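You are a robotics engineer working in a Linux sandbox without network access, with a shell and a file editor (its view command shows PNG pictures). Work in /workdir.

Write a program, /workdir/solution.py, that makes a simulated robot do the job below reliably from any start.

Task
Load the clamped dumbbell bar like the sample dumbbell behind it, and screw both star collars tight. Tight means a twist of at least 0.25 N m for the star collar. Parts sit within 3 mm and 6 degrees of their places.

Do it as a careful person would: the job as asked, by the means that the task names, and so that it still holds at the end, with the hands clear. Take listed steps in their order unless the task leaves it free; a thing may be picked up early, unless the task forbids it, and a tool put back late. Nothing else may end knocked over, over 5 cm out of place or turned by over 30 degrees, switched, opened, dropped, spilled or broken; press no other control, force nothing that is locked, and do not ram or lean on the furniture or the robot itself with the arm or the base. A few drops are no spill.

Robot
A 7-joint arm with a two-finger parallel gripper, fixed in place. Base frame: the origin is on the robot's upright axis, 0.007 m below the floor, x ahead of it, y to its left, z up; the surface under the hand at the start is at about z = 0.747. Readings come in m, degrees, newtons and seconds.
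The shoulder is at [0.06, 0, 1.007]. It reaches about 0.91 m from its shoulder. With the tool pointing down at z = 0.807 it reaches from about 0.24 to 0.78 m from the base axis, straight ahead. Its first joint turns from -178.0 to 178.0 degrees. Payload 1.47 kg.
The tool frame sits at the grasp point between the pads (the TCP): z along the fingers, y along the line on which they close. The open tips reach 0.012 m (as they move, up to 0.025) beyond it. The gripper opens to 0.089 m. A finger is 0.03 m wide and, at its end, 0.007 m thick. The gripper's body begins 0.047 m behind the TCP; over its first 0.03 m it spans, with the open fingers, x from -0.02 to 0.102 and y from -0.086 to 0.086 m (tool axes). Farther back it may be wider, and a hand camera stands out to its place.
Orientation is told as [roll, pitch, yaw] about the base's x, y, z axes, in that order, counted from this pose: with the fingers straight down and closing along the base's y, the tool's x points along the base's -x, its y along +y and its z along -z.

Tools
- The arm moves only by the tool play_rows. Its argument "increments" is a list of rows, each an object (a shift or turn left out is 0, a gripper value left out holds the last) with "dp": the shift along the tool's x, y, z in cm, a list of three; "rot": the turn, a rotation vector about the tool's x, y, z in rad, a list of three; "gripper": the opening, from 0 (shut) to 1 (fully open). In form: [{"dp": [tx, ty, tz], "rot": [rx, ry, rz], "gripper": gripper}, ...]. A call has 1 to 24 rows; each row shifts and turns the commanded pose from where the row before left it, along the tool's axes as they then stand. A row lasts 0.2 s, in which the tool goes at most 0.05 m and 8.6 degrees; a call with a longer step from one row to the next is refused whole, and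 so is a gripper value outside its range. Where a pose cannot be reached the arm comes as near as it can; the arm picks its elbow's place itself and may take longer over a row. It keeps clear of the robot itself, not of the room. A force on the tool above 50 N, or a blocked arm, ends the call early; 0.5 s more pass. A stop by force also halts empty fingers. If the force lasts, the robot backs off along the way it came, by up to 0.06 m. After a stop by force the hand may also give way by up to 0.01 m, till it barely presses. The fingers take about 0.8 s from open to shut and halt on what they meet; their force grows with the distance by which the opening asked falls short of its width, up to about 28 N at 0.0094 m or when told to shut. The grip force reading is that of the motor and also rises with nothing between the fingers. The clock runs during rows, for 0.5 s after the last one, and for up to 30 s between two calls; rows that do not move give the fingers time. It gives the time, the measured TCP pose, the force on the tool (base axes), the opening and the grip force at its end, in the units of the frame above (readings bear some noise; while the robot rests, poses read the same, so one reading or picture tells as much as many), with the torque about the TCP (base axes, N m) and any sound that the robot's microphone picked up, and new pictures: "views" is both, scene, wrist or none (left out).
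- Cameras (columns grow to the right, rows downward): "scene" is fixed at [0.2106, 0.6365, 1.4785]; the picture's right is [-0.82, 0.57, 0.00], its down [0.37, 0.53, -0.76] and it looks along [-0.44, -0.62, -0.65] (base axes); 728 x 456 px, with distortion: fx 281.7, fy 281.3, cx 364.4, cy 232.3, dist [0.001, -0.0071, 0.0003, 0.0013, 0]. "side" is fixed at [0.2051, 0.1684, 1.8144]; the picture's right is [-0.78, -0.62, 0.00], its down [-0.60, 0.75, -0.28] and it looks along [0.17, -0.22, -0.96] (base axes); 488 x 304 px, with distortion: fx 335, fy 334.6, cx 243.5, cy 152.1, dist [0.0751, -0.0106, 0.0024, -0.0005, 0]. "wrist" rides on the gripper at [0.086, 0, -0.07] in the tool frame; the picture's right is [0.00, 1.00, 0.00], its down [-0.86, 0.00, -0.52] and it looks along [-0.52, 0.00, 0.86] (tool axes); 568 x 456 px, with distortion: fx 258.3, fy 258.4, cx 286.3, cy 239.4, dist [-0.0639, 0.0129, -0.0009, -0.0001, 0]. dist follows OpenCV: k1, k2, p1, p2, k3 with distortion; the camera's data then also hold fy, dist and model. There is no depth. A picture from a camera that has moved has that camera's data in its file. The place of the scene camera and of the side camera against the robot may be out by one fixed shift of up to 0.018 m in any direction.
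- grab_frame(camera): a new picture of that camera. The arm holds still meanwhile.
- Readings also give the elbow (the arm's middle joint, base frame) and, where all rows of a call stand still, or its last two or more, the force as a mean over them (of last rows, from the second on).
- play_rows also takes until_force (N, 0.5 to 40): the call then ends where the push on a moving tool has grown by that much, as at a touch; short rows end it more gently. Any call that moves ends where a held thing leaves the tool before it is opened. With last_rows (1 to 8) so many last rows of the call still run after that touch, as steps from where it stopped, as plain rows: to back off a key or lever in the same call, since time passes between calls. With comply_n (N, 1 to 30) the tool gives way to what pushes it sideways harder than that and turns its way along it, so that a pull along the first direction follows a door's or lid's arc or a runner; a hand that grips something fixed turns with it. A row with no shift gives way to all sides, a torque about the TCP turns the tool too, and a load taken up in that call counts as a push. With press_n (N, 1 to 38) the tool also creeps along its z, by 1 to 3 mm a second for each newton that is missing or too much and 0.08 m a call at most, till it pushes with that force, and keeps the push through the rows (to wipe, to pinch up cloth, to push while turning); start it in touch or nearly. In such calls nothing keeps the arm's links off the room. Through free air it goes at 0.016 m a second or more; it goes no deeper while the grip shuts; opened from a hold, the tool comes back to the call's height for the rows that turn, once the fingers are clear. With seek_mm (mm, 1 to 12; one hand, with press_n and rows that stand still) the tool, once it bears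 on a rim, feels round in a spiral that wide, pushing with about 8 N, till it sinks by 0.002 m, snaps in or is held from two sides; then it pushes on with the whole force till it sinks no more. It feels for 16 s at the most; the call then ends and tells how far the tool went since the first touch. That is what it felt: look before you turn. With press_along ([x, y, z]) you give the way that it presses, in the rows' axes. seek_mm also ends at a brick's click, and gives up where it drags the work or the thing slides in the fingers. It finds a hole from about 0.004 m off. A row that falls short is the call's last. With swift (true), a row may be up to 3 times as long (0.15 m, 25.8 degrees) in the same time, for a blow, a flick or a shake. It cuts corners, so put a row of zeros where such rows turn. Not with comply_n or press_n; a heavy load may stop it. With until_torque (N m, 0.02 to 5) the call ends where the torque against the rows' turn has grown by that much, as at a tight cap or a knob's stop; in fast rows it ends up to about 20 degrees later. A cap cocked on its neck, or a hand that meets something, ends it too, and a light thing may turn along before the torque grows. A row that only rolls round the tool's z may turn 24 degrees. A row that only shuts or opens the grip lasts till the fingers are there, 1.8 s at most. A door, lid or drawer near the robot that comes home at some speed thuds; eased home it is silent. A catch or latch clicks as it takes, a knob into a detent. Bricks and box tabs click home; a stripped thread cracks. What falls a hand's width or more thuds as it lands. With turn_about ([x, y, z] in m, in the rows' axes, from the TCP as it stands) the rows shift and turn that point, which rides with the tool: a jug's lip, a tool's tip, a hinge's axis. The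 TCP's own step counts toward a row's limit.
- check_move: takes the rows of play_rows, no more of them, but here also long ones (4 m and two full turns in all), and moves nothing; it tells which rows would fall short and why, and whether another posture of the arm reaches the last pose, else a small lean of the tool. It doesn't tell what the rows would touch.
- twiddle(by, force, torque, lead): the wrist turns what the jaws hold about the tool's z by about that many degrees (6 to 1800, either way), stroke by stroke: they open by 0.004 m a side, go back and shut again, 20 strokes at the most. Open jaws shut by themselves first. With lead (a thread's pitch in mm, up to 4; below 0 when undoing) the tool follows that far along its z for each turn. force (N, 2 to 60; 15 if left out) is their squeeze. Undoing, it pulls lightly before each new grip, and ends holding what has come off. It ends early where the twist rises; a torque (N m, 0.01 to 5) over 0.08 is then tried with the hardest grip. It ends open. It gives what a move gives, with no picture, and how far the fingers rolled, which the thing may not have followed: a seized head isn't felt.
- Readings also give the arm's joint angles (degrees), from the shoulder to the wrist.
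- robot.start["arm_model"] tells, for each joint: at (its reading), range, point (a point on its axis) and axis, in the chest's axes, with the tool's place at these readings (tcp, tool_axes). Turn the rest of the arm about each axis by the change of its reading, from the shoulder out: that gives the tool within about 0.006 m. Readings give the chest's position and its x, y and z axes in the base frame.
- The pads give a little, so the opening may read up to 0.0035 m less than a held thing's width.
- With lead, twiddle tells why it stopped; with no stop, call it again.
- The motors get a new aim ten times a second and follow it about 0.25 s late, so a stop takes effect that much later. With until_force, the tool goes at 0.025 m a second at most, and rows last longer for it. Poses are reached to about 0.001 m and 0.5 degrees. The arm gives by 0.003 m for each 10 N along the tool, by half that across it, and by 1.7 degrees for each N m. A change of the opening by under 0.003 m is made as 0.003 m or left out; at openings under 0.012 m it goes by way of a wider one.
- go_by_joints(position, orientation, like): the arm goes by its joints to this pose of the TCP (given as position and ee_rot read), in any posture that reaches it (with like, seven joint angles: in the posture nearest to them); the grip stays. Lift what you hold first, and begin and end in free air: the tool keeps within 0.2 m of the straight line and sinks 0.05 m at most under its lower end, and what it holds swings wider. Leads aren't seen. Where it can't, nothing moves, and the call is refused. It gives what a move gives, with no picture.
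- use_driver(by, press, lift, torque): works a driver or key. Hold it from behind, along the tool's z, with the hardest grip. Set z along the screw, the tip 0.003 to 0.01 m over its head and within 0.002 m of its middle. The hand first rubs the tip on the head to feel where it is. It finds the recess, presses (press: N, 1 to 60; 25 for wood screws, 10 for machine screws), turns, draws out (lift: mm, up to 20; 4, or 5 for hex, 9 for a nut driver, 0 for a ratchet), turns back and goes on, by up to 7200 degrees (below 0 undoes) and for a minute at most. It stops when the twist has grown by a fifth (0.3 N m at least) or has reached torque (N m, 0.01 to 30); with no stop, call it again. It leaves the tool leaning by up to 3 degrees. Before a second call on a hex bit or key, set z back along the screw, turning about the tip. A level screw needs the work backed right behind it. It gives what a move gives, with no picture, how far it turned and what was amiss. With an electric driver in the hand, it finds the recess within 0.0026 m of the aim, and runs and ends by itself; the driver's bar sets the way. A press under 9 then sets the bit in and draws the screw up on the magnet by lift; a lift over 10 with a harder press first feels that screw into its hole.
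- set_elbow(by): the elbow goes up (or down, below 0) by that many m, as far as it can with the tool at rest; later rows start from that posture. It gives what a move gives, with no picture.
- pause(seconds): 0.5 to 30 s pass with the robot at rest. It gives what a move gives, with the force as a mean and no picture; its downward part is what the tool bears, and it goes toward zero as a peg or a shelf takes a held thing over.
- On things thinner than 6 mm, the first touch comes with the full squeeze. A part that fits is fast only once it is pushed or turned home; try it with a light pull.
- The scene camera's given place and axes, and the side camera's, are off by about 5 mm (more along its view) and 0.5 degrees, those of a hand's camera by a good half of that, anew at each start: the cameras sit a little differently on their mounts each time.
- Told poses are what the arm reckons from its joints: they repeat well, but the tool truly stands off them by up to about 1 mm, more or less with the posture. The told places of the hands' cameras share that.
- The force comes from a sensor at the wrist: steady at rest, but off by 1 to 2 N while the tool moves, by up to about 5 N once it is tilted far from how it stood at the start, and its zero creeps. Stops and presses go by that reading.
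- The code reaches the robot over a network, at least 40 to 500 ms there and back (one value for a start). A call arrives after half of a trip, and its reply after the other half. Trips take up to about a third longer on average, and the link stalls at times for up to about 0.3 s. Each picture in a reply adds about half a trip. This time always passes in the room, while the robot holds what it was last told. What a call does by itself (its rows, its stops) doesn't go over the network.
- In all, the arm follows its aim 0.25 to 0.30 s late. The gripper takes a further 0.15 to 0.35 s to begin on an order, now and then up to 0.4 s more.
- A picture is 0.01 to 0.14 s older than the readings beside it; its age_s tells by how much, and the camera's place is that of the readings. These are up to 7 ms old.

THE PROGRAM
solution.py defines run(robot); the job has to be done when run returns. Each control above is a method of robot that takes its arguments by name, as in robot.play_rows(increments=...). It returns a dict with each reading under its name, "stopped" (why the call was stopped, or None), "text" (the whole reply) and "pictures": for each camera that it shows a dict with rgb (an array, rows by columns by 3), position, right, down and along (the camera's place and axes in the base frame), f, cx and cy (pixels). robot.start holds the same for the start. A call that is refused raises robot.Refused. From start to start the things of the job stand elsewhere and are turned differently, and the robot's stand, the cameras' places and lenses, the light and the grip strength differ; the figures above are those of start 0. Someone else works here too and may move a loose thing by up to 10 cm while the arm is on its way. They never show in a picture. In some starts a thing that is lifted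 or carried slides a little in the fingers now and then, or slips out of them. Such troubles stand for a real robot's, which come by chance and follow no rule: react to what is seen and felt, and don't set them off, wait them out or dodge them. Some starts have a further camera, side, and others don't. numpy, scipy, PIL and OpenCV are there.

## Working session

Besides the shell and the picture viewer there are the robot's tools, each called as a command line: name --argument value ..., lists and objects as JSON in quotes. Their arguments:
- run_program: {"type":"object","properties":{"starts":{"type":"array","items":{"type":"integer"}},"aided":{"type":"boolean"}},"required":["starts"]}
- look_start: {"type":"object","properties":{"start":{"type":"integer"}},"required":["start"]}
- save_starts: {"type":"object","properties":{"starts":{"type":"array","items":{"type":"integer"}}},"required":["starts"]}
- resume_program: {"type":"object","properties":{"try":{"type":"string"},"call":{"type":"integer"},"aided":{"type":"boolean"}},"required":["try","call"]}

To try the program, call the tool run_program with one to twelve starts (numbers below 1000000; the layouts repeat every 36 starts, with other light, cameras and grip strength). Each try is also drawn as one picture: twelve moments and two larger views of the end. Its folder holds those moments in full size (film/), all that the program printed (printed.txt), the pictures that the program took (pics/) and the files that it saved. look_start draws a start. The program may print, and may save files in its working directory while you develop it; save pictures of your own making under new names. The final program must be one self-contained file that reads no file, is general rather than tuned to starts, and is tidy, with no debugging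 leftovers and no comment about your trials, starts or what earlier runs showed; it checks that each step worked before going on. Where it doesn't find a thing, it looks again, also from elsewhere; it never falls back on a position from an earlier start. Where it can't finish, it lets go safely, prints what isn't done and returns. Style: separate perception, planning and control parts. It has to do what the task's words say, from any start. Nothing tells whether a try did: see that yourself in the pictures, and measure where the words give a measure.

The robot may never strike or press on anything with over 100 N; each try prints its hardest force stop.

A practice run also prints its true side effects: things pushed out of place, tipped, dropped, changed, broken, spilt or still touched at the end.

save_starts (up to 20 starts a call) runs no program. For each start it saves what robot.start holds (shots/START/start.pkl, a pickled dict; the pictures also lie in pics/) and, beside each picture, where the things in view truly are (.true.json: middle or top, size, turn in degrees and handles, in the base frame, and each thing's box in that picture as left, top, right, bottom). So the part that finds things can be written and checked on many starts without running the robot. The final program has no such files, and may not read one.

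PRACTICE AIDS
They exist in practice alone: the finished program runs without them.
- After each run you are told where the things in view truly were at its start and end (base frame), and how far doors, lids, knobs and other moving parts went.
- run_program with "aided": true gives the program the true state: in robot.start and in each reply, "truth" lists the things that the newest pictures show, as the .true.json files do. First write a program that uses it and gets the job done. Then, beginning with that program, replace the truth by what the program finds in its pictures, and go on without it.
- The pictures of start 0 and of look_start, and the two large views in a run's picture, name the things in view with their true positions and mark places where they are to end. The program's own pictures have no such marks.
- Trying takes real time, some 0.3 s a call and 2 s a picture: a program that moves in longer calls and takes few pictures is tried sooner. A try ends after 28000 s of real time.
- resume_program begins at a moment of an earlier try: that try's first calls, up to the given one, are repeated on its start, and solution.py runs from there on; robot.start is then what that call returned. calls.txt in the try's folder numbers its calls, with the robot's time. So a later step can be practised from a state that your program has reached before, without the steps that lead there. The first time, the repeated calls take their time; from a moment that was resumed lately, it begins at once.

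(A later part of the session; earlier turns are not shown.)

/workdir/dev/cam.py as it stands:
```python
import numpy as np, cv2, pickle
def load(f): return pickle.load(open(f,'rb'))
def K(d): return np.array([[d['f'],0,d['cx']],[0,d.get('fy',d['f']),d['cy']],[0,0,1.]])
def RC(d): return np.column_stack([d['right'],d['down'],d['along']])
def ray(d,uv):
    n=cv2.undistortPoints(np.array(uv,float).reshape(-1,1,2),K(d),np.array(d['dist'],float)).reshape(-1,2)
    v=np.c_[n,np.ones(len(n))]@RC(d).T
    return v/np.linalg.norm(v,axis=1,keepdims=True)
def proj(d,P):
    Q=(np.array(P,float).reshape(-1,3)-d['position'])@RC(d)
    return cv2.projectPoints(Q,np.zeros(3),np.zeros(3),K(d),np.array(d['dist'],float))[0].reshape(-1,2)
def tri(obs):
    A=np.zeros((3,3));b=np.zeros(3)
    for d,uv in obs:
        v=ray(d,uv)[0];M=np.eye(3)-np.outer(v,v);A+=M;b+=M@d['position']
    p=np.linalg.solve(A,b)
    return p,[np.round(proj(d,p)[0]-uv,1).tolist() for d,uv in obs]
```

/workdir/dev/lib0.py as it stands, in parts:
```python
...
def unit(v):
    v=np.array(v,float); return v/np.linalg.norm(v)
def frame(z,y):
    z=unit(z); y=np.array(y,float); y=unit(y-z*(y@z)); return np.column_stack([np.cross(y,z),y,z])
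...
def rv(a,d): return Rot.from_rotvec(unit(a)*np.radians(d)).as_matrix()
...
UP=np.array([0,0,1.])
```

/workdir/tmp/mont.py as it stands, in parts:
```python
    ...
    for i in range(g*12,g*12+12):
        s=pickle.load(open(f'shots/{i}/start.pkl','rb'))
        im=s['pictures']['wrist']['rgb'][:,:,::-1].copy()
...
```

```bash
cd /workdir
cat > dev/kin.py <<'E'
import numpy as np
from scipy.spatial.transform import Rotation as Rot
class Kin:
    def __init__(s,start):
        m=start['arm_model']; o=np.array(start['chest position'])
        s.at=np.radians(m['at']); s.range=np.radians(m['range']); s.pt=np.array(m['point'])+o; s.ax=np.array(m['axis']); s.tcp=np.array(m['tcp'])+o; s.R=np.array(m['tool_axes']).T
    def fk(s,q):
        R=np.eye(3);t=np.zeros(3);A=[];P=[]
        Qs=Rot.from_rotvec(s.ax*(q-s.at)[:,None]).as_matrix()
        for a,p,Q in zip(s.ax,s.pt,Qs):
            A.append(R@a);P.append(R@p+t); t=t+R@(p-Q@p); R=R@Q
        p=R@s.tcp+t; A=np.array(A)
        return p,R@s.R,np.vstack([np.cross(A,p-np.array(P)).T,A.T])
    def ik(s,p,R,q,free=(0,1,3,4,5,6)):
        q=q.copy(); free=list(free)
        for i in range(60):
            pp,RR,J=s.fk(q); e=np.r_[p-pp,Rot.from_matrix(R@RR.T).as_rotvec()]
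            if np.abs(e).max()<1e-4: return q,True
            J=J[:,free]; d=J.T@np.linalg.solve(J@J.T+1e-4*np.eye(6),e)
            q[free]+=d*min(1,0.3/np.abs(d).max())
        return q,False
E
cat > tmp/t.py <<'E'
import sys; sys.path.insert(0,'dev')
from cam import *; from lib0 import *; from kin import *
np.set_printoptions(suppress=True,linewidth=200)
k=Kin(load('shots/23/start.pkl'))
print(k.fk(np.radians([41.1, 22.1, 17.4, 110.0, -8.9, 48.4, 115.7]))[0],[0.3556, 0.4555, 0.848])
for z in (0.81,0.87,0.97,1.06,1.16):
  print('z',z)
  for r in (0.3,0.35,0.4,0.5,0.6,0.7,0.75,0.8):
    t=''
    for tilt in (-30,-15,0,15,31,45,60):
        R=rv([0,1,0],-tilt)@frame(-UP,[0,-1,0])
        q,ok=k.ik(np.array([0.06+r,0,z]),R,np.radians([0,10,0,100,0,70,0.]),(1,3,5,0,4,6))
        q=np.degrees(q); t+=' %3d:(%4.0f %4.0f %4.0f)'%(tilt,q[1],q[3],q[5]) if ok else ' %3d:(      --      )'%tilt
    print('%.2f'%r,t)
E
python3 tmp/t.py
```

```text
[0.35532273 0.45485189 0.84767264] [0.3556, 0.4555, 0.848]
z 0.81
0.30  -30:(   8  136   67) -15:(  -4  149   50)   0:( -15  163   33)  15:( -22  175   12)  31:( -17  186  -19)  45:(  14  187  -66)  60:(  52  178 -111)
0.35  -30:(  16  125   70) -15:(   4  139   52)   0:(  -5  153   33)  15:( -11  166   10)  31:(  -7  176  -20)  45:(  12  179  -57)  60:(  41  174  -95)
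0.40  -30:(  23  113   74) -15:(  12  128   55)   0:(   3  143   34)  15:(  -2  156   11)  31:(   1  166  -18)  45:(  14  171  -50)  60:(  36  168  -84)
0.50  -30:(  41   84   85) -15:(  28  104   63)   0:(  19  121   40)  15:(  13  135   16)  31:(  14  147  -11)  45:(  21  152  -38)  60:(  35  152  -67)
0.60  -30:(      --      ) -15:(  48   71   76)   0:(  35   95   50)  15:(  28  112   25)  31:(  26  125   -3)  45:(  30  132  -27)  60:(  40  133  -53)
0.70  -30:(      --      ) -15:(      --      )   0:(  59   53   68)  15:(  45   83   37)  31:(  40  100    9)  45:(  42  108  -15)  60:(  49  111  -39)
0.75  -30:(      --      ) -15:(      --      )   0:(      --      )  15:(  57   61   47)  31:(  49   84   16)  45:(  49   94   -8)  60:(  55   97  -32)
0.80  -30:(      --      ) -15:(      --      )   0:(      --      )  15:(      --      )  31:(  60   64   25)  45:(  58   78   -0)  60:(  62   82  -24)
z 0.87
0.30  -30:(   0  133   77) -15:( -13  146   62)   0:( -26  159   47)  15:( -38  172   31)  31:( -47  185   11)  45:( -39  194  -20)  60:(  20  189  -90)
0.35  -30:(   9  122   79) -15:(  -3  136   62)   0:( -15  150   45)  15:( -24  163   26)  31:( -28  176    1)  45:( -18  183  -30)  60:(  14  182  -77)
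0.40  -30:(  18  110   82) -15:(   6  125   64)   0:(  -5  140   45)  15:( -13  154   24)  31:( -15  166   -2)  45:(  -7  173  -31)  60:(  14  174  -69)
0.50  -30:(  37   80   93) -15:(  23  101   71)   0:(  12  118   49)  15:(   5  134   26)  31:(   3  147   -0)  45:(   7  154  -26)  60:(  20  156  -56)
0.60  -30:(      --      ) -15:(  45   66   84)   0:(  30   92   58)  15:(  22  110   33)  31:(  18  125    6)  45:(  20  133  -19)  60:(  29  137  -45)
0.70  -30:(      --      ) -15:(      --      )   0:(  56   48   76)  15:(  40   81   44)  31:(  34  100   16)  45:(  34  110   -9)  60:(  39  114  -34)
0.75  -30:(      --      ) -15:(      --      )   0:(      --      )  15:(  53   58   54)  31:(  43   84   22)  45:(  42   96   -3)  60:(  46  101  -27)
0.80  -30:(      --      ) -15:(      --      )   0:(      --      )  15:(      --      )  31:(  54   63   31)  45:(  51   79    5)  60:(  54   86  -20)
z 0.97
0.30  -30:(  -7  123   94) -15:( -20  135   80)   0:( -34  147   67)  15:( -48  160   54)  31:( -64  173   40)  45:( -80  186   29)  60:(      --      )
0.35  -30:(   2  113   95) -15:( -11  126   80)   0:( -23  139   64)  15:( -35  153   48)  31:( -47  167   29)  45:( -53  178   10)  60:( -46  188  -22)
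0.40  -30:(  12  101   97) -15:(  -1  116   80)   0:( -13  130   63)  15:( -24  145   44)  31:( -33  159   23)  45:( -35  170    0)  60:( -26  178  -32)
0.50  -30:(  34   69  107) -15:(  18   91   86)   0:(   6  110   65)  15:(  -4  126   43)  31:( -11  141   19)  45:( -11  152   -5)  60:(  -4  159  -34)
0.60  -30:(      --      ) -15:(  45   50  100)   0:(  26   82   72)  15:(  14  103   48)  31:(   7  120   21)  45:(   6  131   -3)  60:(  11  138  -30)
0.70  -30:(      --      ) -15:(      --      )   0:(      --      )  15:(  35   72   58)  31:(  25   95   29)  45:(  23  108    4)  60:(  26  116  -22)
0.75  -30:(      --      ) -15:(      --      )   0:(      --      )  15:(  53   43   70)  31:(  36   79   35)  45:(  32   94    9)  60:(  34  103  -16)
0.80  -30:(      --      ) -15:(      --      )   0:(      --      )  15:(      --      )  31:(  50   56   44)  45:(  42   77   16)  60:(  42   88  -10)
z 1.06
0.30  -30:(  -9  110  108) -15:( -22  121   95)   0:( -35  133   82)  15:( -49  145   69)  31:( -64  159   54)  45:( -77  171   42)  60:( -93  184   29)
0.35  -30:(   1  100  109) -15:( -12  113   94)   0:( -25  126   79)  15:( -38  139   64)  31:( -51  154   46)  45:( -60  166   30)  60:( -67  178    9)
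0.40  -30:(  11   87  112) -15:(  -2  103   95)   0:( -15  118   78)  15:( -27  132   60)  31:( -39  147   40)  45:( -46  160   21)  60:( -47  171   -4)
0.50  -30:(  39   46  125) -15:(  19   76  100)   0:(   4   97   79)  15:(  -8  115   58)  31:( -17  131   35)  45:( -22  144   13)  60:( -20  154  -14)
0.60  -30:(      --      ) -15:(      --      )   0:(  27   66   87)  15:(  12   92   62)  31:(   2  111   35)  45:(  -2  125   12)  60:(  -1  135  -14)
0.70  -30:(      --      ) -15:(      --      )   0:(      --      )  15:(  37   54   74)  31:(  22   85   42)  45:(  16  102   17)  60:(  16  113   -9)
0.75  -30:(      --      ) -15:(      --      )   0:(      --      )  15:(      --      )  31:(  34   67   48)  45:(  26   87   21)  60:(  25   99   -5)
0.80  -30:(      --      ) -15:(      --      )   0:(      --      )  15:(      --      )  31:(  57   28   64)  45:(  38   69   28)  60:(  35   84    1)
z 1.16
0.30  -30:(  -6   90  125) -15:( -18  101  112)   0:( -31  113   97)  15:( -44  126   83)  31:( -58  140   67)  45:( -70  152   53)  60:( -82  165   37)
0.35  -30:(   5   79  127) -15:(  -9   92  111)   0:( -22  107   95)  15:( -35  121   79)  31:( -48  136   61)  45:( -58  149   45)  60:( -67  162   25)
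0.40  -30:(  17   62  131) -15:(   2   81  112)   0:( -12   98   94)  15:( -25  114   76)  31:( -38  130   56)  45:( -47  144   38)  60:( -53  157   16)
0.50  -30:(      --      ) -15:(  30   42  124)   0:(   8   75   97)  15:(  -6   97   75)  31:( -18  116   51)  45:( -26  130   30)  60:( -29  143    6)
0.60  -30:(      --      ) -15:(      --      )   0:(      --      )  15:(  15   71   79)  31:(   1   96   52)  45:(  -6  113   28)  60:(  -9  126    3)
0.70  -30:(      --      ) -15:(      --      )   0:(      --      )  15:(      --      )  31:(  24   66   59)  45:(  14   89   33)  60:(  10  104    6)
0.75  -30:(      --      ) -15:(      --      )   0:(      --      )  15:(      --      )  31:(  44   34   71)  45:(  25   73   37)  60:(  20   90   10)
0.80  -30:(      --      ) -15:(      --      )   0:(      --      )  15:(      --      )  31:(      --      )  45:(  41   48   47)  60:(  31   73   15)
```

```bash
cd /workdir; cat > tmp/col.py <<'E'
import sys,json; sys.path.insert(0,'dev')
from cam import *
from lib0 import *
tiles=[]
for i in range(36):
    s=load(f'shots/{i}/start.pkl'); d=s['pictures']['wrist']
    im=cv2.GaussianBlur(d['rgb'].astype(np.float32),(0,0),0.8)
    T=[t for t in json.load(open(f'shots/{i}/pics/000_side.true.json'))['things'] if 'weight' in t['name']]
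    P=np.array([t['centre'] for t in T]); m=P.mean(0); o=unit((m-[0.06,0,m[2]]))
    P=np.vstack([P-0.04*o,P+0.2*o]); P[:,2]=0.75
    mask=np.zeros(im.shape[:2],np.uint8); cv2.fillConvexPoly(mask,cv2.convexHull(np.clip(proj(d,P),-500,1000).astype(np.int32)),1)
    px=im[(mask>0)&(im.max(2)>60)]
    tab=np.median(px/px.sum(1,keepdims=True),0)
    px=px/tab/3
    hsv=cv2.cvtColor(px[None]/255,cv2.COLOR_RGB2HSV)[0]
    H=np.histogram2d(1-hsv[:,1],(hsv[:,0]+60)%360,[100,180],[[0,1],[0,360]])[0]
    H=cv2.resize(np.clip(np.log1p(H)*70,0,255).astype(np.uint8),(360,150),interpolation=0); H=cv2.cvtColor(H,8)
    for h in (0,20,40,60,200,220,240): H[::3,(h+60)%360]=(0,160,0)
    for sat in (0.25,.5,.75): H[int(150*(1-sat)),::3]=(0,160,0)
    cv2.putText(H,'%d %s'%(i,(tab*3).round(2)),(130,12),0,0.4,(0,255,255))
    tiles.append(H)
cv2.imwrite('tmp/a.png',np.vstack([np.hstack(tiles[r*4:r*4+4]) for r in range(9)]))
E
python3 tmp/col.py
```

```text
(no output)
```

View /workdir/tmp/a.png

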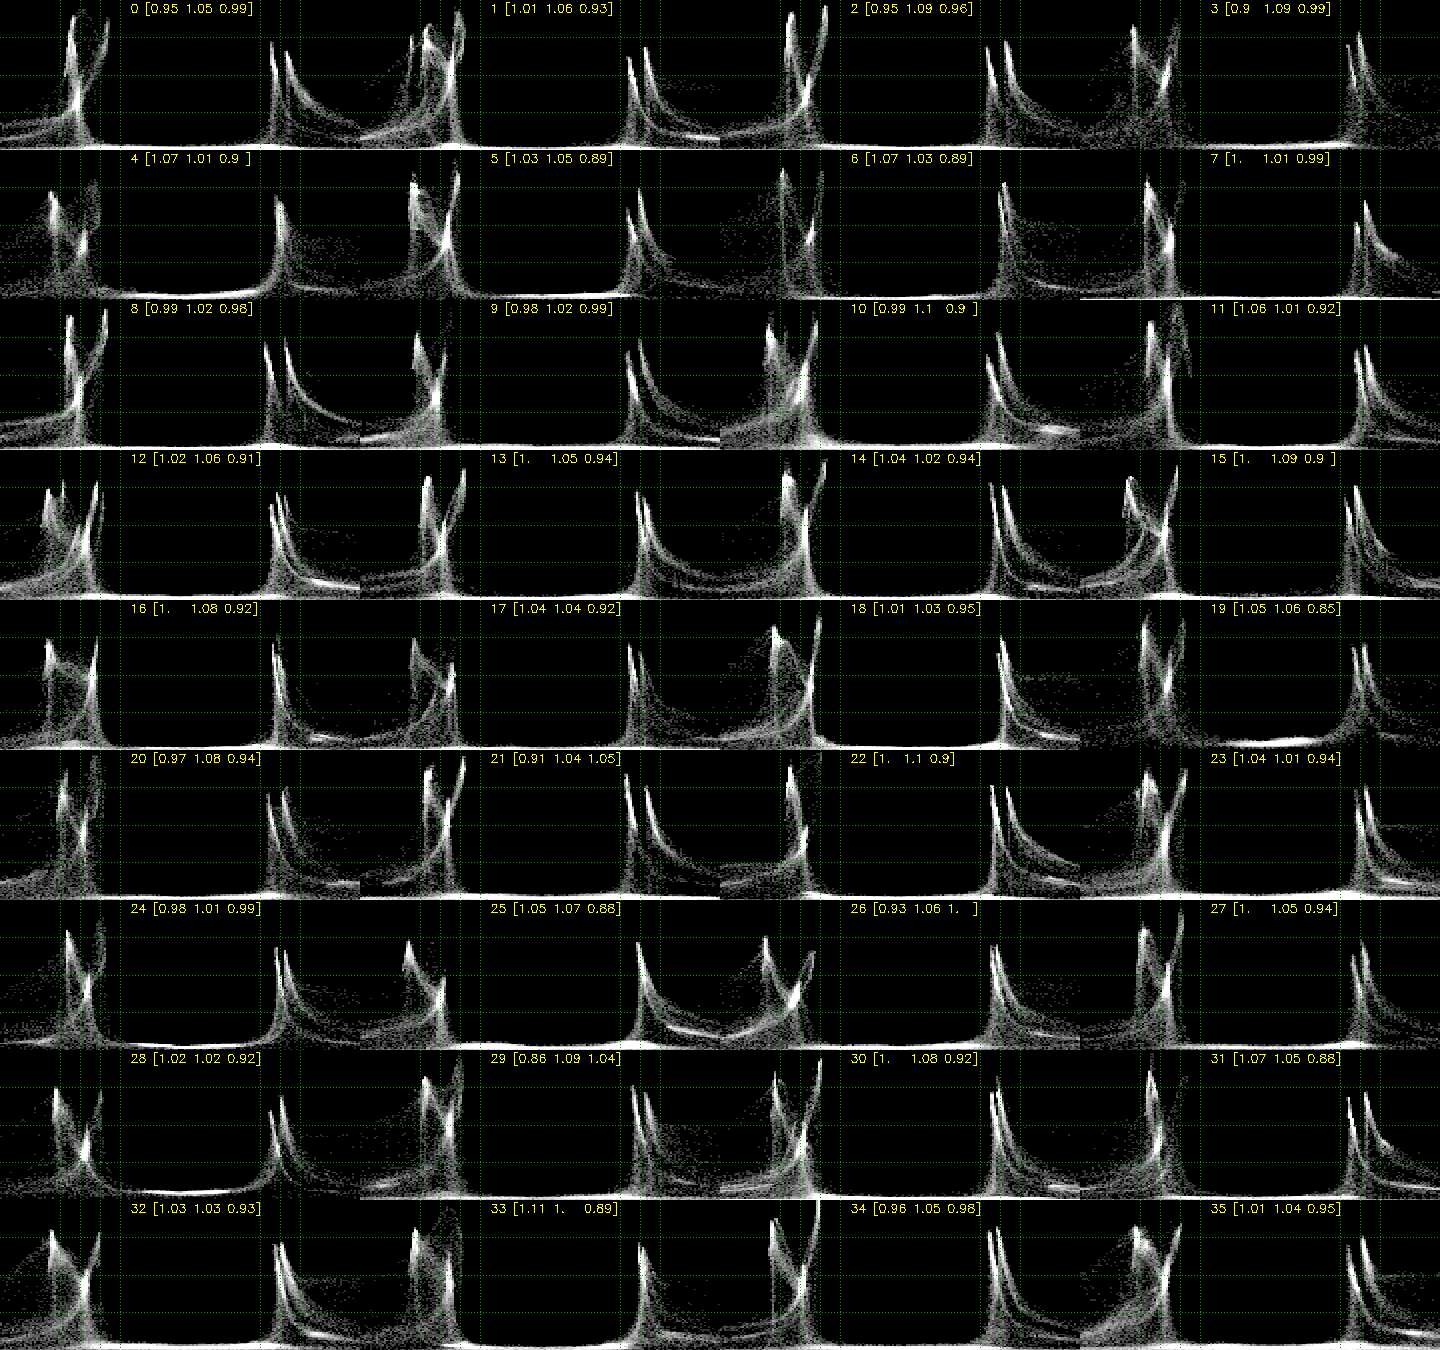

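```bash
cd /workdir; mkdir -p src; cat > src/a_head.py <<'E'
"""Load the clamped dumbbell bar like the sample and screw both star collars tight.

Lengths are in m, forces in N, torques in N m and angles in degrees, all in the base frame.
"""
from collections import namedtuple
from dataclasses import dataclass, field
from itertools import product

import cv2
import numpy as np
from scipy.ndimage import map_coordinates
from scipy.optimize import least_squares
from scipy.spatial.transform import Rotation

# ======================================================================================
# Shapes of the things and of the hand
# ======================================================================================

# stand: height of the middle over the table while in the holder.
# reach: distance of the TCP from the middle while the part is held.
Part = namedtuple("Part", "name radius thickness stand weight reach")
RED = Part("red", 0.0475, 0.011, 0.0555, 4.9, 0.045)
BLUE = Part("blue", 0.037, 0.009, 0.045, 2.45, 0.042)
YELLOW = Part("yellow", 0.029, 0.008, 0.037, 1.2, 0.0415)
COLLAR = Part("collar", 0.028, 0.018, 0.036, 1.2, 0.0065)
PLATES = (RED, BLUE, YELLOW)

SLOTS = (np.arange(6) - 2.5) * 0.044
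HOLDER_HALF = (0.132, 0.0415)
HOLDER_BOARD = 0.008

BAR_HEIGHT = 0.095
BAR_RADIUS = 0.0125
BAR_SHOULDER = 0.070
BAR_TIP = 0.144
CLAMP_FOOT = (0.055, 0.050, 0.008)
CLAMP_HEAD = (0.025, 0.032, 0.118)

ROUGH_TABLE_Z = 0.742

CAMERA_IN_TOOL = np.array([0.0855, -0.001, -0.0707])
CAMERA_PITCH = 31.1
UP = np.array([0.0, 0.0, 1.0])
TOOL_AT_ZERO = np.diag([-1.0, 1.0, -1.0])


def unit(vector):
    vector = np.asarray(vector, float)
    return vector / np.linalg.norm(vector, axis=-1, keepdims=True)


def turn(axis, degrees):
    return Rotation.from_rotvec(unit(axis) * np.radians(degrees)).as_matrix()


def heading(degrees):
    return np.array([np.cos(np.radians(degrees)), np.sin(np.radians(degrees)), 0.0])


def yaw_of(vector):
    return float(np.degrees(np.arctan2(vector[1], vector[0])))


def tip_reach(width):
    """How far the finger tips stand beyond the TCP at this opening."""
    return np.sqrt(0.055 ** 2 - (width / 2 - 0.009) ** 2) - 0.030


def box(xs, ys, zs):
    return np.array(list(product(xs, ys, zs)), float)


def disc(x0, x1, radius, height, corners=48):
    """Corners of a cylinder that lies along x."""
    angles = np.linspace(0, 2 * np.pi, corners, endpoint=False)
    return np.vstack([np.c_[np.full(corners, x), radius * np.cos(angles), height + radius * np.sin(angles)]
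                      for x in (x0, x1)])


@dataclass
class Place:
    """Where a thing stands on the table; its own x runs along its length."""
    origin: np.ndarray
    yaw: float

    @property
    def along(self):
        return heading(self.yaw)

    @property
    def axes(self):
        return np.column_stack([self.along, heading(self.yaw + 90), UP])

    def world(self, points):
        return self.origin + np.asarray(points, float) @ self.axes.T

    def local(self, points):
        return (np.asarray(points, float) - self.origin) @ self.axes

    def shifted(self, change):
        return Place(self.origin + change[:3], self.yaw + np.degrees(change[3]))

E
cat > src/b_percept.py <<'E'

# ======================================================================================
# Perception
# ======================================================================================

def ramp(values, low, high):
    return np.clip((values - low) / (high - low), 0, 1)


def hull(pixels):
    """Indices of the corners of the outline round these pixels."""
    return cv2.convexHull(pixels.astype(np.float32), returnPoints=False).ravel()


def paint(image, pixels, value):
    outline = np.clip(pixels[hull(pixels)], -4000, 4000)
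    cv2.fillConvexPoly(image, np.round(outline * 16).astype(np.int32), value, shift=4)


def sample(image, pixels):
    return map_coordinates(image, [pixels[..., 1], pixels[..., 0]], order=1, cval=0.0)


@dataclass
class Calibration:
    """What has been learnt about the wrist camera: its error on the mount and its colour cast."""
    mount: np.ndarray = field(default_factory=lambda: np.zeros(6))
    table_colour: np.ndarray = field(default_factory=lambda: np.ones(3))


class View:
    """An undistorted wrist picture with its camera's pose and a 0..1 map for each colour."""

    def __init__(self, picture, width, calibration):
        self.calibration = calibration
        self.focal = np.array([picture["f"], picture.get("fy", picture["f"])])
        self.middle = np.array([picture["cx"], picture["cy"]])
        matrix = np.vstack([np.c_[np.diag(self.focal), self.middle], [0, 0, 1]])
        self.rgb = cv2.undistort(np.asarray(picture["rgb"], np.float32), matrix,
                                 np.asarray(picture.get("dist", np.zeros(5)), float))
        self.told_position = np.asarray(picture["position"], float)
        self.told_axes = np.column_stack([picture["right"], picture["down"], picture["along"]])
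        self.clear = self._clear_of_hand(width)
        self.sort_colours()

    def _clear_of_hand(self, width):
        sin, cos = np.sin(np.radians(CAMERA_PITCH)), np.cos(np.radians(CAMERA_PITCH))
        camera_axes = np.array([[0, 1, 0], [-cos, 0, -sin], [-sin, 0, cos]]).T
        pad, tip = width / 2, tip_reach(width)
        solids = [box((-0.02, 0.03), (-0.06, 0.06), (-0.047, -0.05))]
        for side in (-1, 1):
            solids.append(box((-0.02, 0.02), (side * (pad - 0.002), side * (pad + 0.016)), (tip + 0.003, tip - 0.04)))
            solids.append(np.vstack([box((-0.02, 0.02), (side * pad, side * (pad + 0.02)), (tip - 0.035, tip - 0.06)),
                                     box((-0.02, 0.02), (side * (pad + 0.05),), (tip - 0.06,))]))
        clear = np.zeros(self.rgb.shape[:2], np.float32)
        clear[3:-3, 3:-3] = 1
        for solid in solids:
            seen = (solid - CAMERA_IN_TOOL) @ camera_axes
            paint(clear, self.middle + self.focal * seen[:, :2] / seen[:, 2:], 0)
        return clear

    def sort_colours(self):
        """Split the picture by hue, with the table counted as grey."""
        self.balanced = cv2.GaussianBlur(self.rgb, (0, 0), 0.7) / self.calibration.table_colour.astype(np.float32)
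        r, g, b = cv2.split(self.balanced)
        total = r + g + b + 25
        redness, yellowness = (r - g) / total, (g - b) / total
        red = ramp(redness - 0.7 * np.maximum(yellowness, 0), 0.15, 0.25)
        yellow = ramp(yellowness, 0.14, 0.2) * ramp(yellowness - 0.6 * redness, 0.0, 0.05)
        self.colour = {
            "red": red,
            "yellow": yellow,
            "blue": ramp((b - r) / total, 0.09, 0.17),
            "wood": ramp((r - b) / total, 0.06, 0.11) * (1 - red) * (1 - yellow),
        }

    def pose(self, mount=None):
        mount = self.calibration.mount if mount is None else mount
        return (self.told_position + self.told_axes @ mount[:3],
                self.told_axes @ Rotation.from_rotvec(mount[3:]).as_matrix())

    def project(self, points, mount=None):
        position, axes = self.pose(mount)
        seen = (points - position) @ axes
        return self.middle + self.focal * seen[..., :2] / np.maximum(seen[..., 2:], 1e-3)


class Search:
    """Slides and turns a pattern of coloured points over a square patch of the table."""

    def __init__(self, views, middle, half, cell):
        self.views, self.cell, self.table_z = views, cell, middle[2]
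        self.margin = int(0.18 / cell)
        steps = np.arange(-int(half / cell) - self.margin, int(half / cell) + self.margin + 1) * cell
        self.x, self.y = np.meshgrid(middle[0] + steps, middle[1] + steps, indexing="ij")
        self.size = len(steps) - 2 * self.margin
        self.layers = {}

    def _layer(self, colour, level):
        if (colour, level) not in self.layers:
            points = np.dstack([self.x, self.y, np.full_like(self.x, self.table_z + level * self.cell)])
            votes, seen = 0.0, 0.0
            for view in self.views:
                pixels = view.project(points).astype(np.float32)
                clear = cv2.remap(view.clear, pixels, None, cv2.INTER_LINEAR)
                votes = votes + clear * cv2.remap(view.colour[colour], pixels, None, cv2.INTER_LINEAR)
                seen = seen + clear
            self.layers[colour, level] = (votes + 0.003) / (seen + 0.01)
        return self.layers[colour, level]

    def share(self, colour, points, yaw):
        """For each cell, the share of the points that show this colour if the thing stands there."""
        cells = np.round(Place(np.zeros(3), yaw).world(points) / self.cell).astype(int)
        total = np.zeros((self.size, self.size), np.float32)
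        for i, j, level in cells + (self.margin, self.margin, 0):
            total += self._layer(colour, level)[i:i + self.size, j:j + self.size]
        return total / len(cells)

    def best(self, pattern, yaws, count=1, apart=0.12):
        """The best places, with their scores; pattern(search, yaw) scores all cells."""
        scores = np.array([pattern(self, yaw) for yaw in yaws])
        top, which = scores.max(0), scores.argmax(0)
        inner = slice(self.margin, -self.margin)
        x, y = self.x[inner, inner], self.y[inner, inner]
        found = []
        for _ in range(count):
            cell = np.unravel_index(top.argmax(), top.shape)
            found.append((float(top[cell]), Place(np.array([x[cell], y[cell], self.table_z]), yaws[which[cell]])))
            top[np.hypot(x - x[cell], y - y[cell]) < apart] = -np.inf
        return found


def rim_of_rectangle(half_x, half_y, height, count=5):
    steps = np.linspace(-1, 1, count)
    return np.vstack([box(steps * half_x, (-half_y, half_y), (height,)),
                      box((-half_x, half_x), steps[1:-1] * half_y, (height,))])


def clamp_pattern(search, yaw):
    foot_x, foot_y, foot_z = CLAMP_FOOT
    head_x, head_y, head_z = CLAMP_HEAD
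    bar = box((-0.055, -0.045, -0.035, 0.035, 0.045, 0.055), (-0.007, 0.007), (BAR_HEIGHT,))
    return (0.6 * search.share("blue", rim_of_rectangle(foot_x - 0.004, foot_y - 0.004, foot_z), yaw)
            + 0.4 * search.share("blue", rim_of_rectangle(head_x - 0.005, head_y - 0.005, head_z, 4), yaw)
            - 0.7 * search.share("blue", rim_of_rectangle(foot_x + 0.008, foot_y + 0.008, foot_z), yaw)
            - 0.3 * search.share("blue", bar, yaw))
E
cat > dev/build.sh <<'E'
cd /workdir; cat src/[a-y]_*.py > dev/sol.py
E
cat > tmp/t.py <<'E'
import sys,time,pickle,json; sys.path.insert(0,'dev')
from sol import *
tiles=[];res={}
for i in range(36):
    s=pickle.load(open(f'shots/{i}/start.pkl','rb')); cal=Calibration()
    vs=[View(s['pictures'][c],0.089,cal) for c in ('wrist','scene','side')]
    for v in vs[1:]: v.clear[:]=1
    t=time.time()
    S=Search(vs,np.array([0.4,0.3,ROUGH_TABLE_Z]),0.5,0.005)
    f=S.best(clamp_pattern,np.arange(0,180,5),2)
    pl=f[0][1]; d=pl.origin-[0.06,0,0]; res[i]=(pl.origin.tolist(),float(pl.yaw))
    T=[t for t in json.load(open(f'shots/{i}/pics/000_side.true.json'))['things'] if 'weight' in t['name']]
    P=np.array([t['centre'] for t in T]); rr=np.hypot(P[:,0]-0.06,P[:,1]); L=pl.local(P)
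    print(i,'%.2f %.2f'%(f[0][0],f[1][0]),pl.origin[:2].round(3),pl.yaw,'r %.2f az %.0f skew %.0f'%(np.hypot(*d[:2]),yaw_of(d),pl.yaw-90-yaw_of(d)),'plates r %.2f %.2f'%(rr.min(),rr.max()),'min lat %.3f'%np.abs(L[:,1]).min(),'%.1fs'%(time.time()-t))
    v=vs[2]; im=v.rgb[:,:,::-1].astype(np.uint8).copy()
    for x,y in v.project(pl.world(np.vstack([box((-.055,.055),(-.05,.05),(0.008,)),box((-.144,.144),(0,),(0.095,))]))): cv2.circle(im,(int(x),int(y)),1,(0,255,0),-1)
    c=v.project(pl.world([0,0,.05])).astype(int); tiles.append(cv2.getRectSubPix(im,(260,220),(int(c[0]),int(c[1]))))
json.dump(res,open('dev/clamps.json','w'))
cv2.imwrite('tmp/a.png',np.vstack([np.hstack(tiles[r*6:r*6+6]) for r in range(6)]))
E
sh dev/build.sh; python3 tmp/t.py
```

```text
0 0.44 0.14 [ 0.52  -0.095] 90 r 0.47 az -12 skew 12 plates r 0.30 0.49 min lat 0.024 0.1s
1 0.44 0.17 [0.525 0.01 ] 90 r 0.47 az 1 skew -1 plates r 0.26 0.50 min lat 0.047 0.1s
2 0.47 0.21 [0.45 0.41] 130 r 0.57 az 46 skew -6 plates r 0.38 0.52 min lat 0.131 0.1s
3 0.41 0.17 [0.335 0.62 ] 145 r 0.68 az 66 skew -11 plates r 0.53 0.69 min lat 0.075 0.1s
4 0.37 0.17 [0.295 0.53 ] 135 r 0.58 az 66 skew -21 plates r 0.43 0.60 min lat 0.023 0.1s
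5 0.36 0.17 [0.545 0.345] 125 r 0.60 az 35 skew -0 plates r 0.47 0.52 min lat 0.124 0.1s
6 0.34 0.21 [0.6 0.4] 125 r 0.67 az 37 skew -2 plates r 0.47 0.78 min lat 0.002 0.1s
7 0.61 0.25 [0.35  0.515] 145 r 0.59 az 61 skew -6 plates r 0.43 0.59 min lat 0.102 0.1s
8 0.48 0.17 [0.505 0.19 ] 105 r 0.48 az 23 skew -8 plates r 0.31 0.47 min lat 0.136 0.1s
9 0.34 0.18 [0.355 0.515] 145 r 0.59 az 60 skew -5 plates r 0.43 0.57 min lat 0.119 0.1s
10 0.33 0.21 [0.47  0.495] 125 r 0.64 az 50 skew -15 plates r 0.52 0.65 min lat 0.051 0.1s
11 0.43 0.17 [0.37  0.415] 135 r 0.52 az 53 skew -8 plates r 0.38 0.42 min lat 0.108 0.1s
12 0.23 0.13 [0.375 0.475] 155 r 0.57 az 56 skew 9 plates r 0.48 0.59 min lat 0.011 0.1s
13 0.40 0.14 [0.505 0.365] 125 r 0.58 az 39 skew -4 plates r 0.40 0.54 min lat 0.129 0.1s
14 0.51 0.19 [0.49 0.4 ] 125 r 0.59 az 43 skew -8 plates r 0.43 0.63 min lat 0.098 0.1s
15 0.33 0.18 [0.545 0.075] 90 r 0.49 az 9 skew -9 plates r 0.31 0.48 min lat 0.128 0.1s
16 0.25 0.13 [0.505 0.395] 115 r 0.60 az 42 skew -17 plates r 0.48 0.67 min lat 0.071 0.1s
17 0.30 0.18 [0.42 0.48] 125 r 0.60 az 53 skew -18 plates r 0.59 0.67 min lat 0.037 0.1s
18 0.27 0.16 [0.43 0.39] 135 r 0.54 az 47 skew -2 plates r 0.41 0.58 min lat 0.066 0.1s
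19 0.49 0.16 [0.415 0.415] 125 r 0.55 az 49 skew -14 plates r 0.34 0.65 min lat 0.044 0.1s
20 0.29 0.17 [0.37  0.375] 85 r 0.49 az 50 skew -55 plates r 0.40 0.57 min lat 0.018 0.1s
21 0.59 0.20 [0.405 0.54 ] 145 r 0.64 az 57 skew -2 plates r 0.44 0.60 min lat 0.128 0.1s
22 0.37 0.17 [0.33  0.565] 140 r 0.63 az 64 skew -14 plates r 0.45 0.70 min lat 0.107 0.1s
23 0.33 0.17 [0.43  0.335] 115 r 0.50 az 42 skew -17 plates r 0.37 0.52 min lat 0.006 0.1s
24 0.50 0.17 [0.39  0.505] 135 r 0.60 az 57 skew -12 plates r 0.48 0.62 min lat 0.101 0.1s
25 0.44 0.18 [0.33 0.52] 135 r 0.59 az 63 skew -18 plates r 0.44 0.58 min lat 0.070 0.1s
26 0.54 0.19 [0.515 0.36 ] 125 r 0.58 az 38 skew -3 plates r 0.48 0.63 min lat 0.041 0.1s
27 0.28 0.15 [0.61  0.315] 115 r 0.63 az 30 skew -5 plates r 0.45 0.61 min lat 0.090 0.1s
28 0.28 0.19 [0.475 0.515] 125 r 0.66 az 51 skew -16 plates r 0.50 0.72 min lat 0.105 0.1s
29 0.65 0.20 [0.555 0.295] 120 r 0.58 az 31 skew -1 plates r 0.48 0.57 min lat 0.088 0.1s
30 0.45 0.18 [0.465 0.435] 125 r 0.59 az 47 skew -12 plates r 0.48 0.67 min lat 0.020 0.1s
31 0.44 0.21 [0.325 0.475] 135 r 0.54 az 61 skew -16 plates r 0.41 0.63 min lat 0.092 0.1s
32 0.25 0.13 [0.37 0.5 ] 145 r 0.59 az 58 skew -3 plates r 0.40 0.63 min lat 0.025 0.1s
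33 0.37 0.20 [0.425 0.44 ] 125 r 0.57 az 50 skew -15 plates r 0.49 0.65 min lat 0.022 0.1s
34 0.50 0.18 [0.355 0.505] 145 r 0.58 az 60 skew -5 plates r 0.41 0.61 min lat 0.072 0.1s
35 0.47 0.17 [0.365 0.45 ] 135 r 0.54 az 56 skew -11 plates r 0.41 0.60 min lat 0.101 0.1s
```

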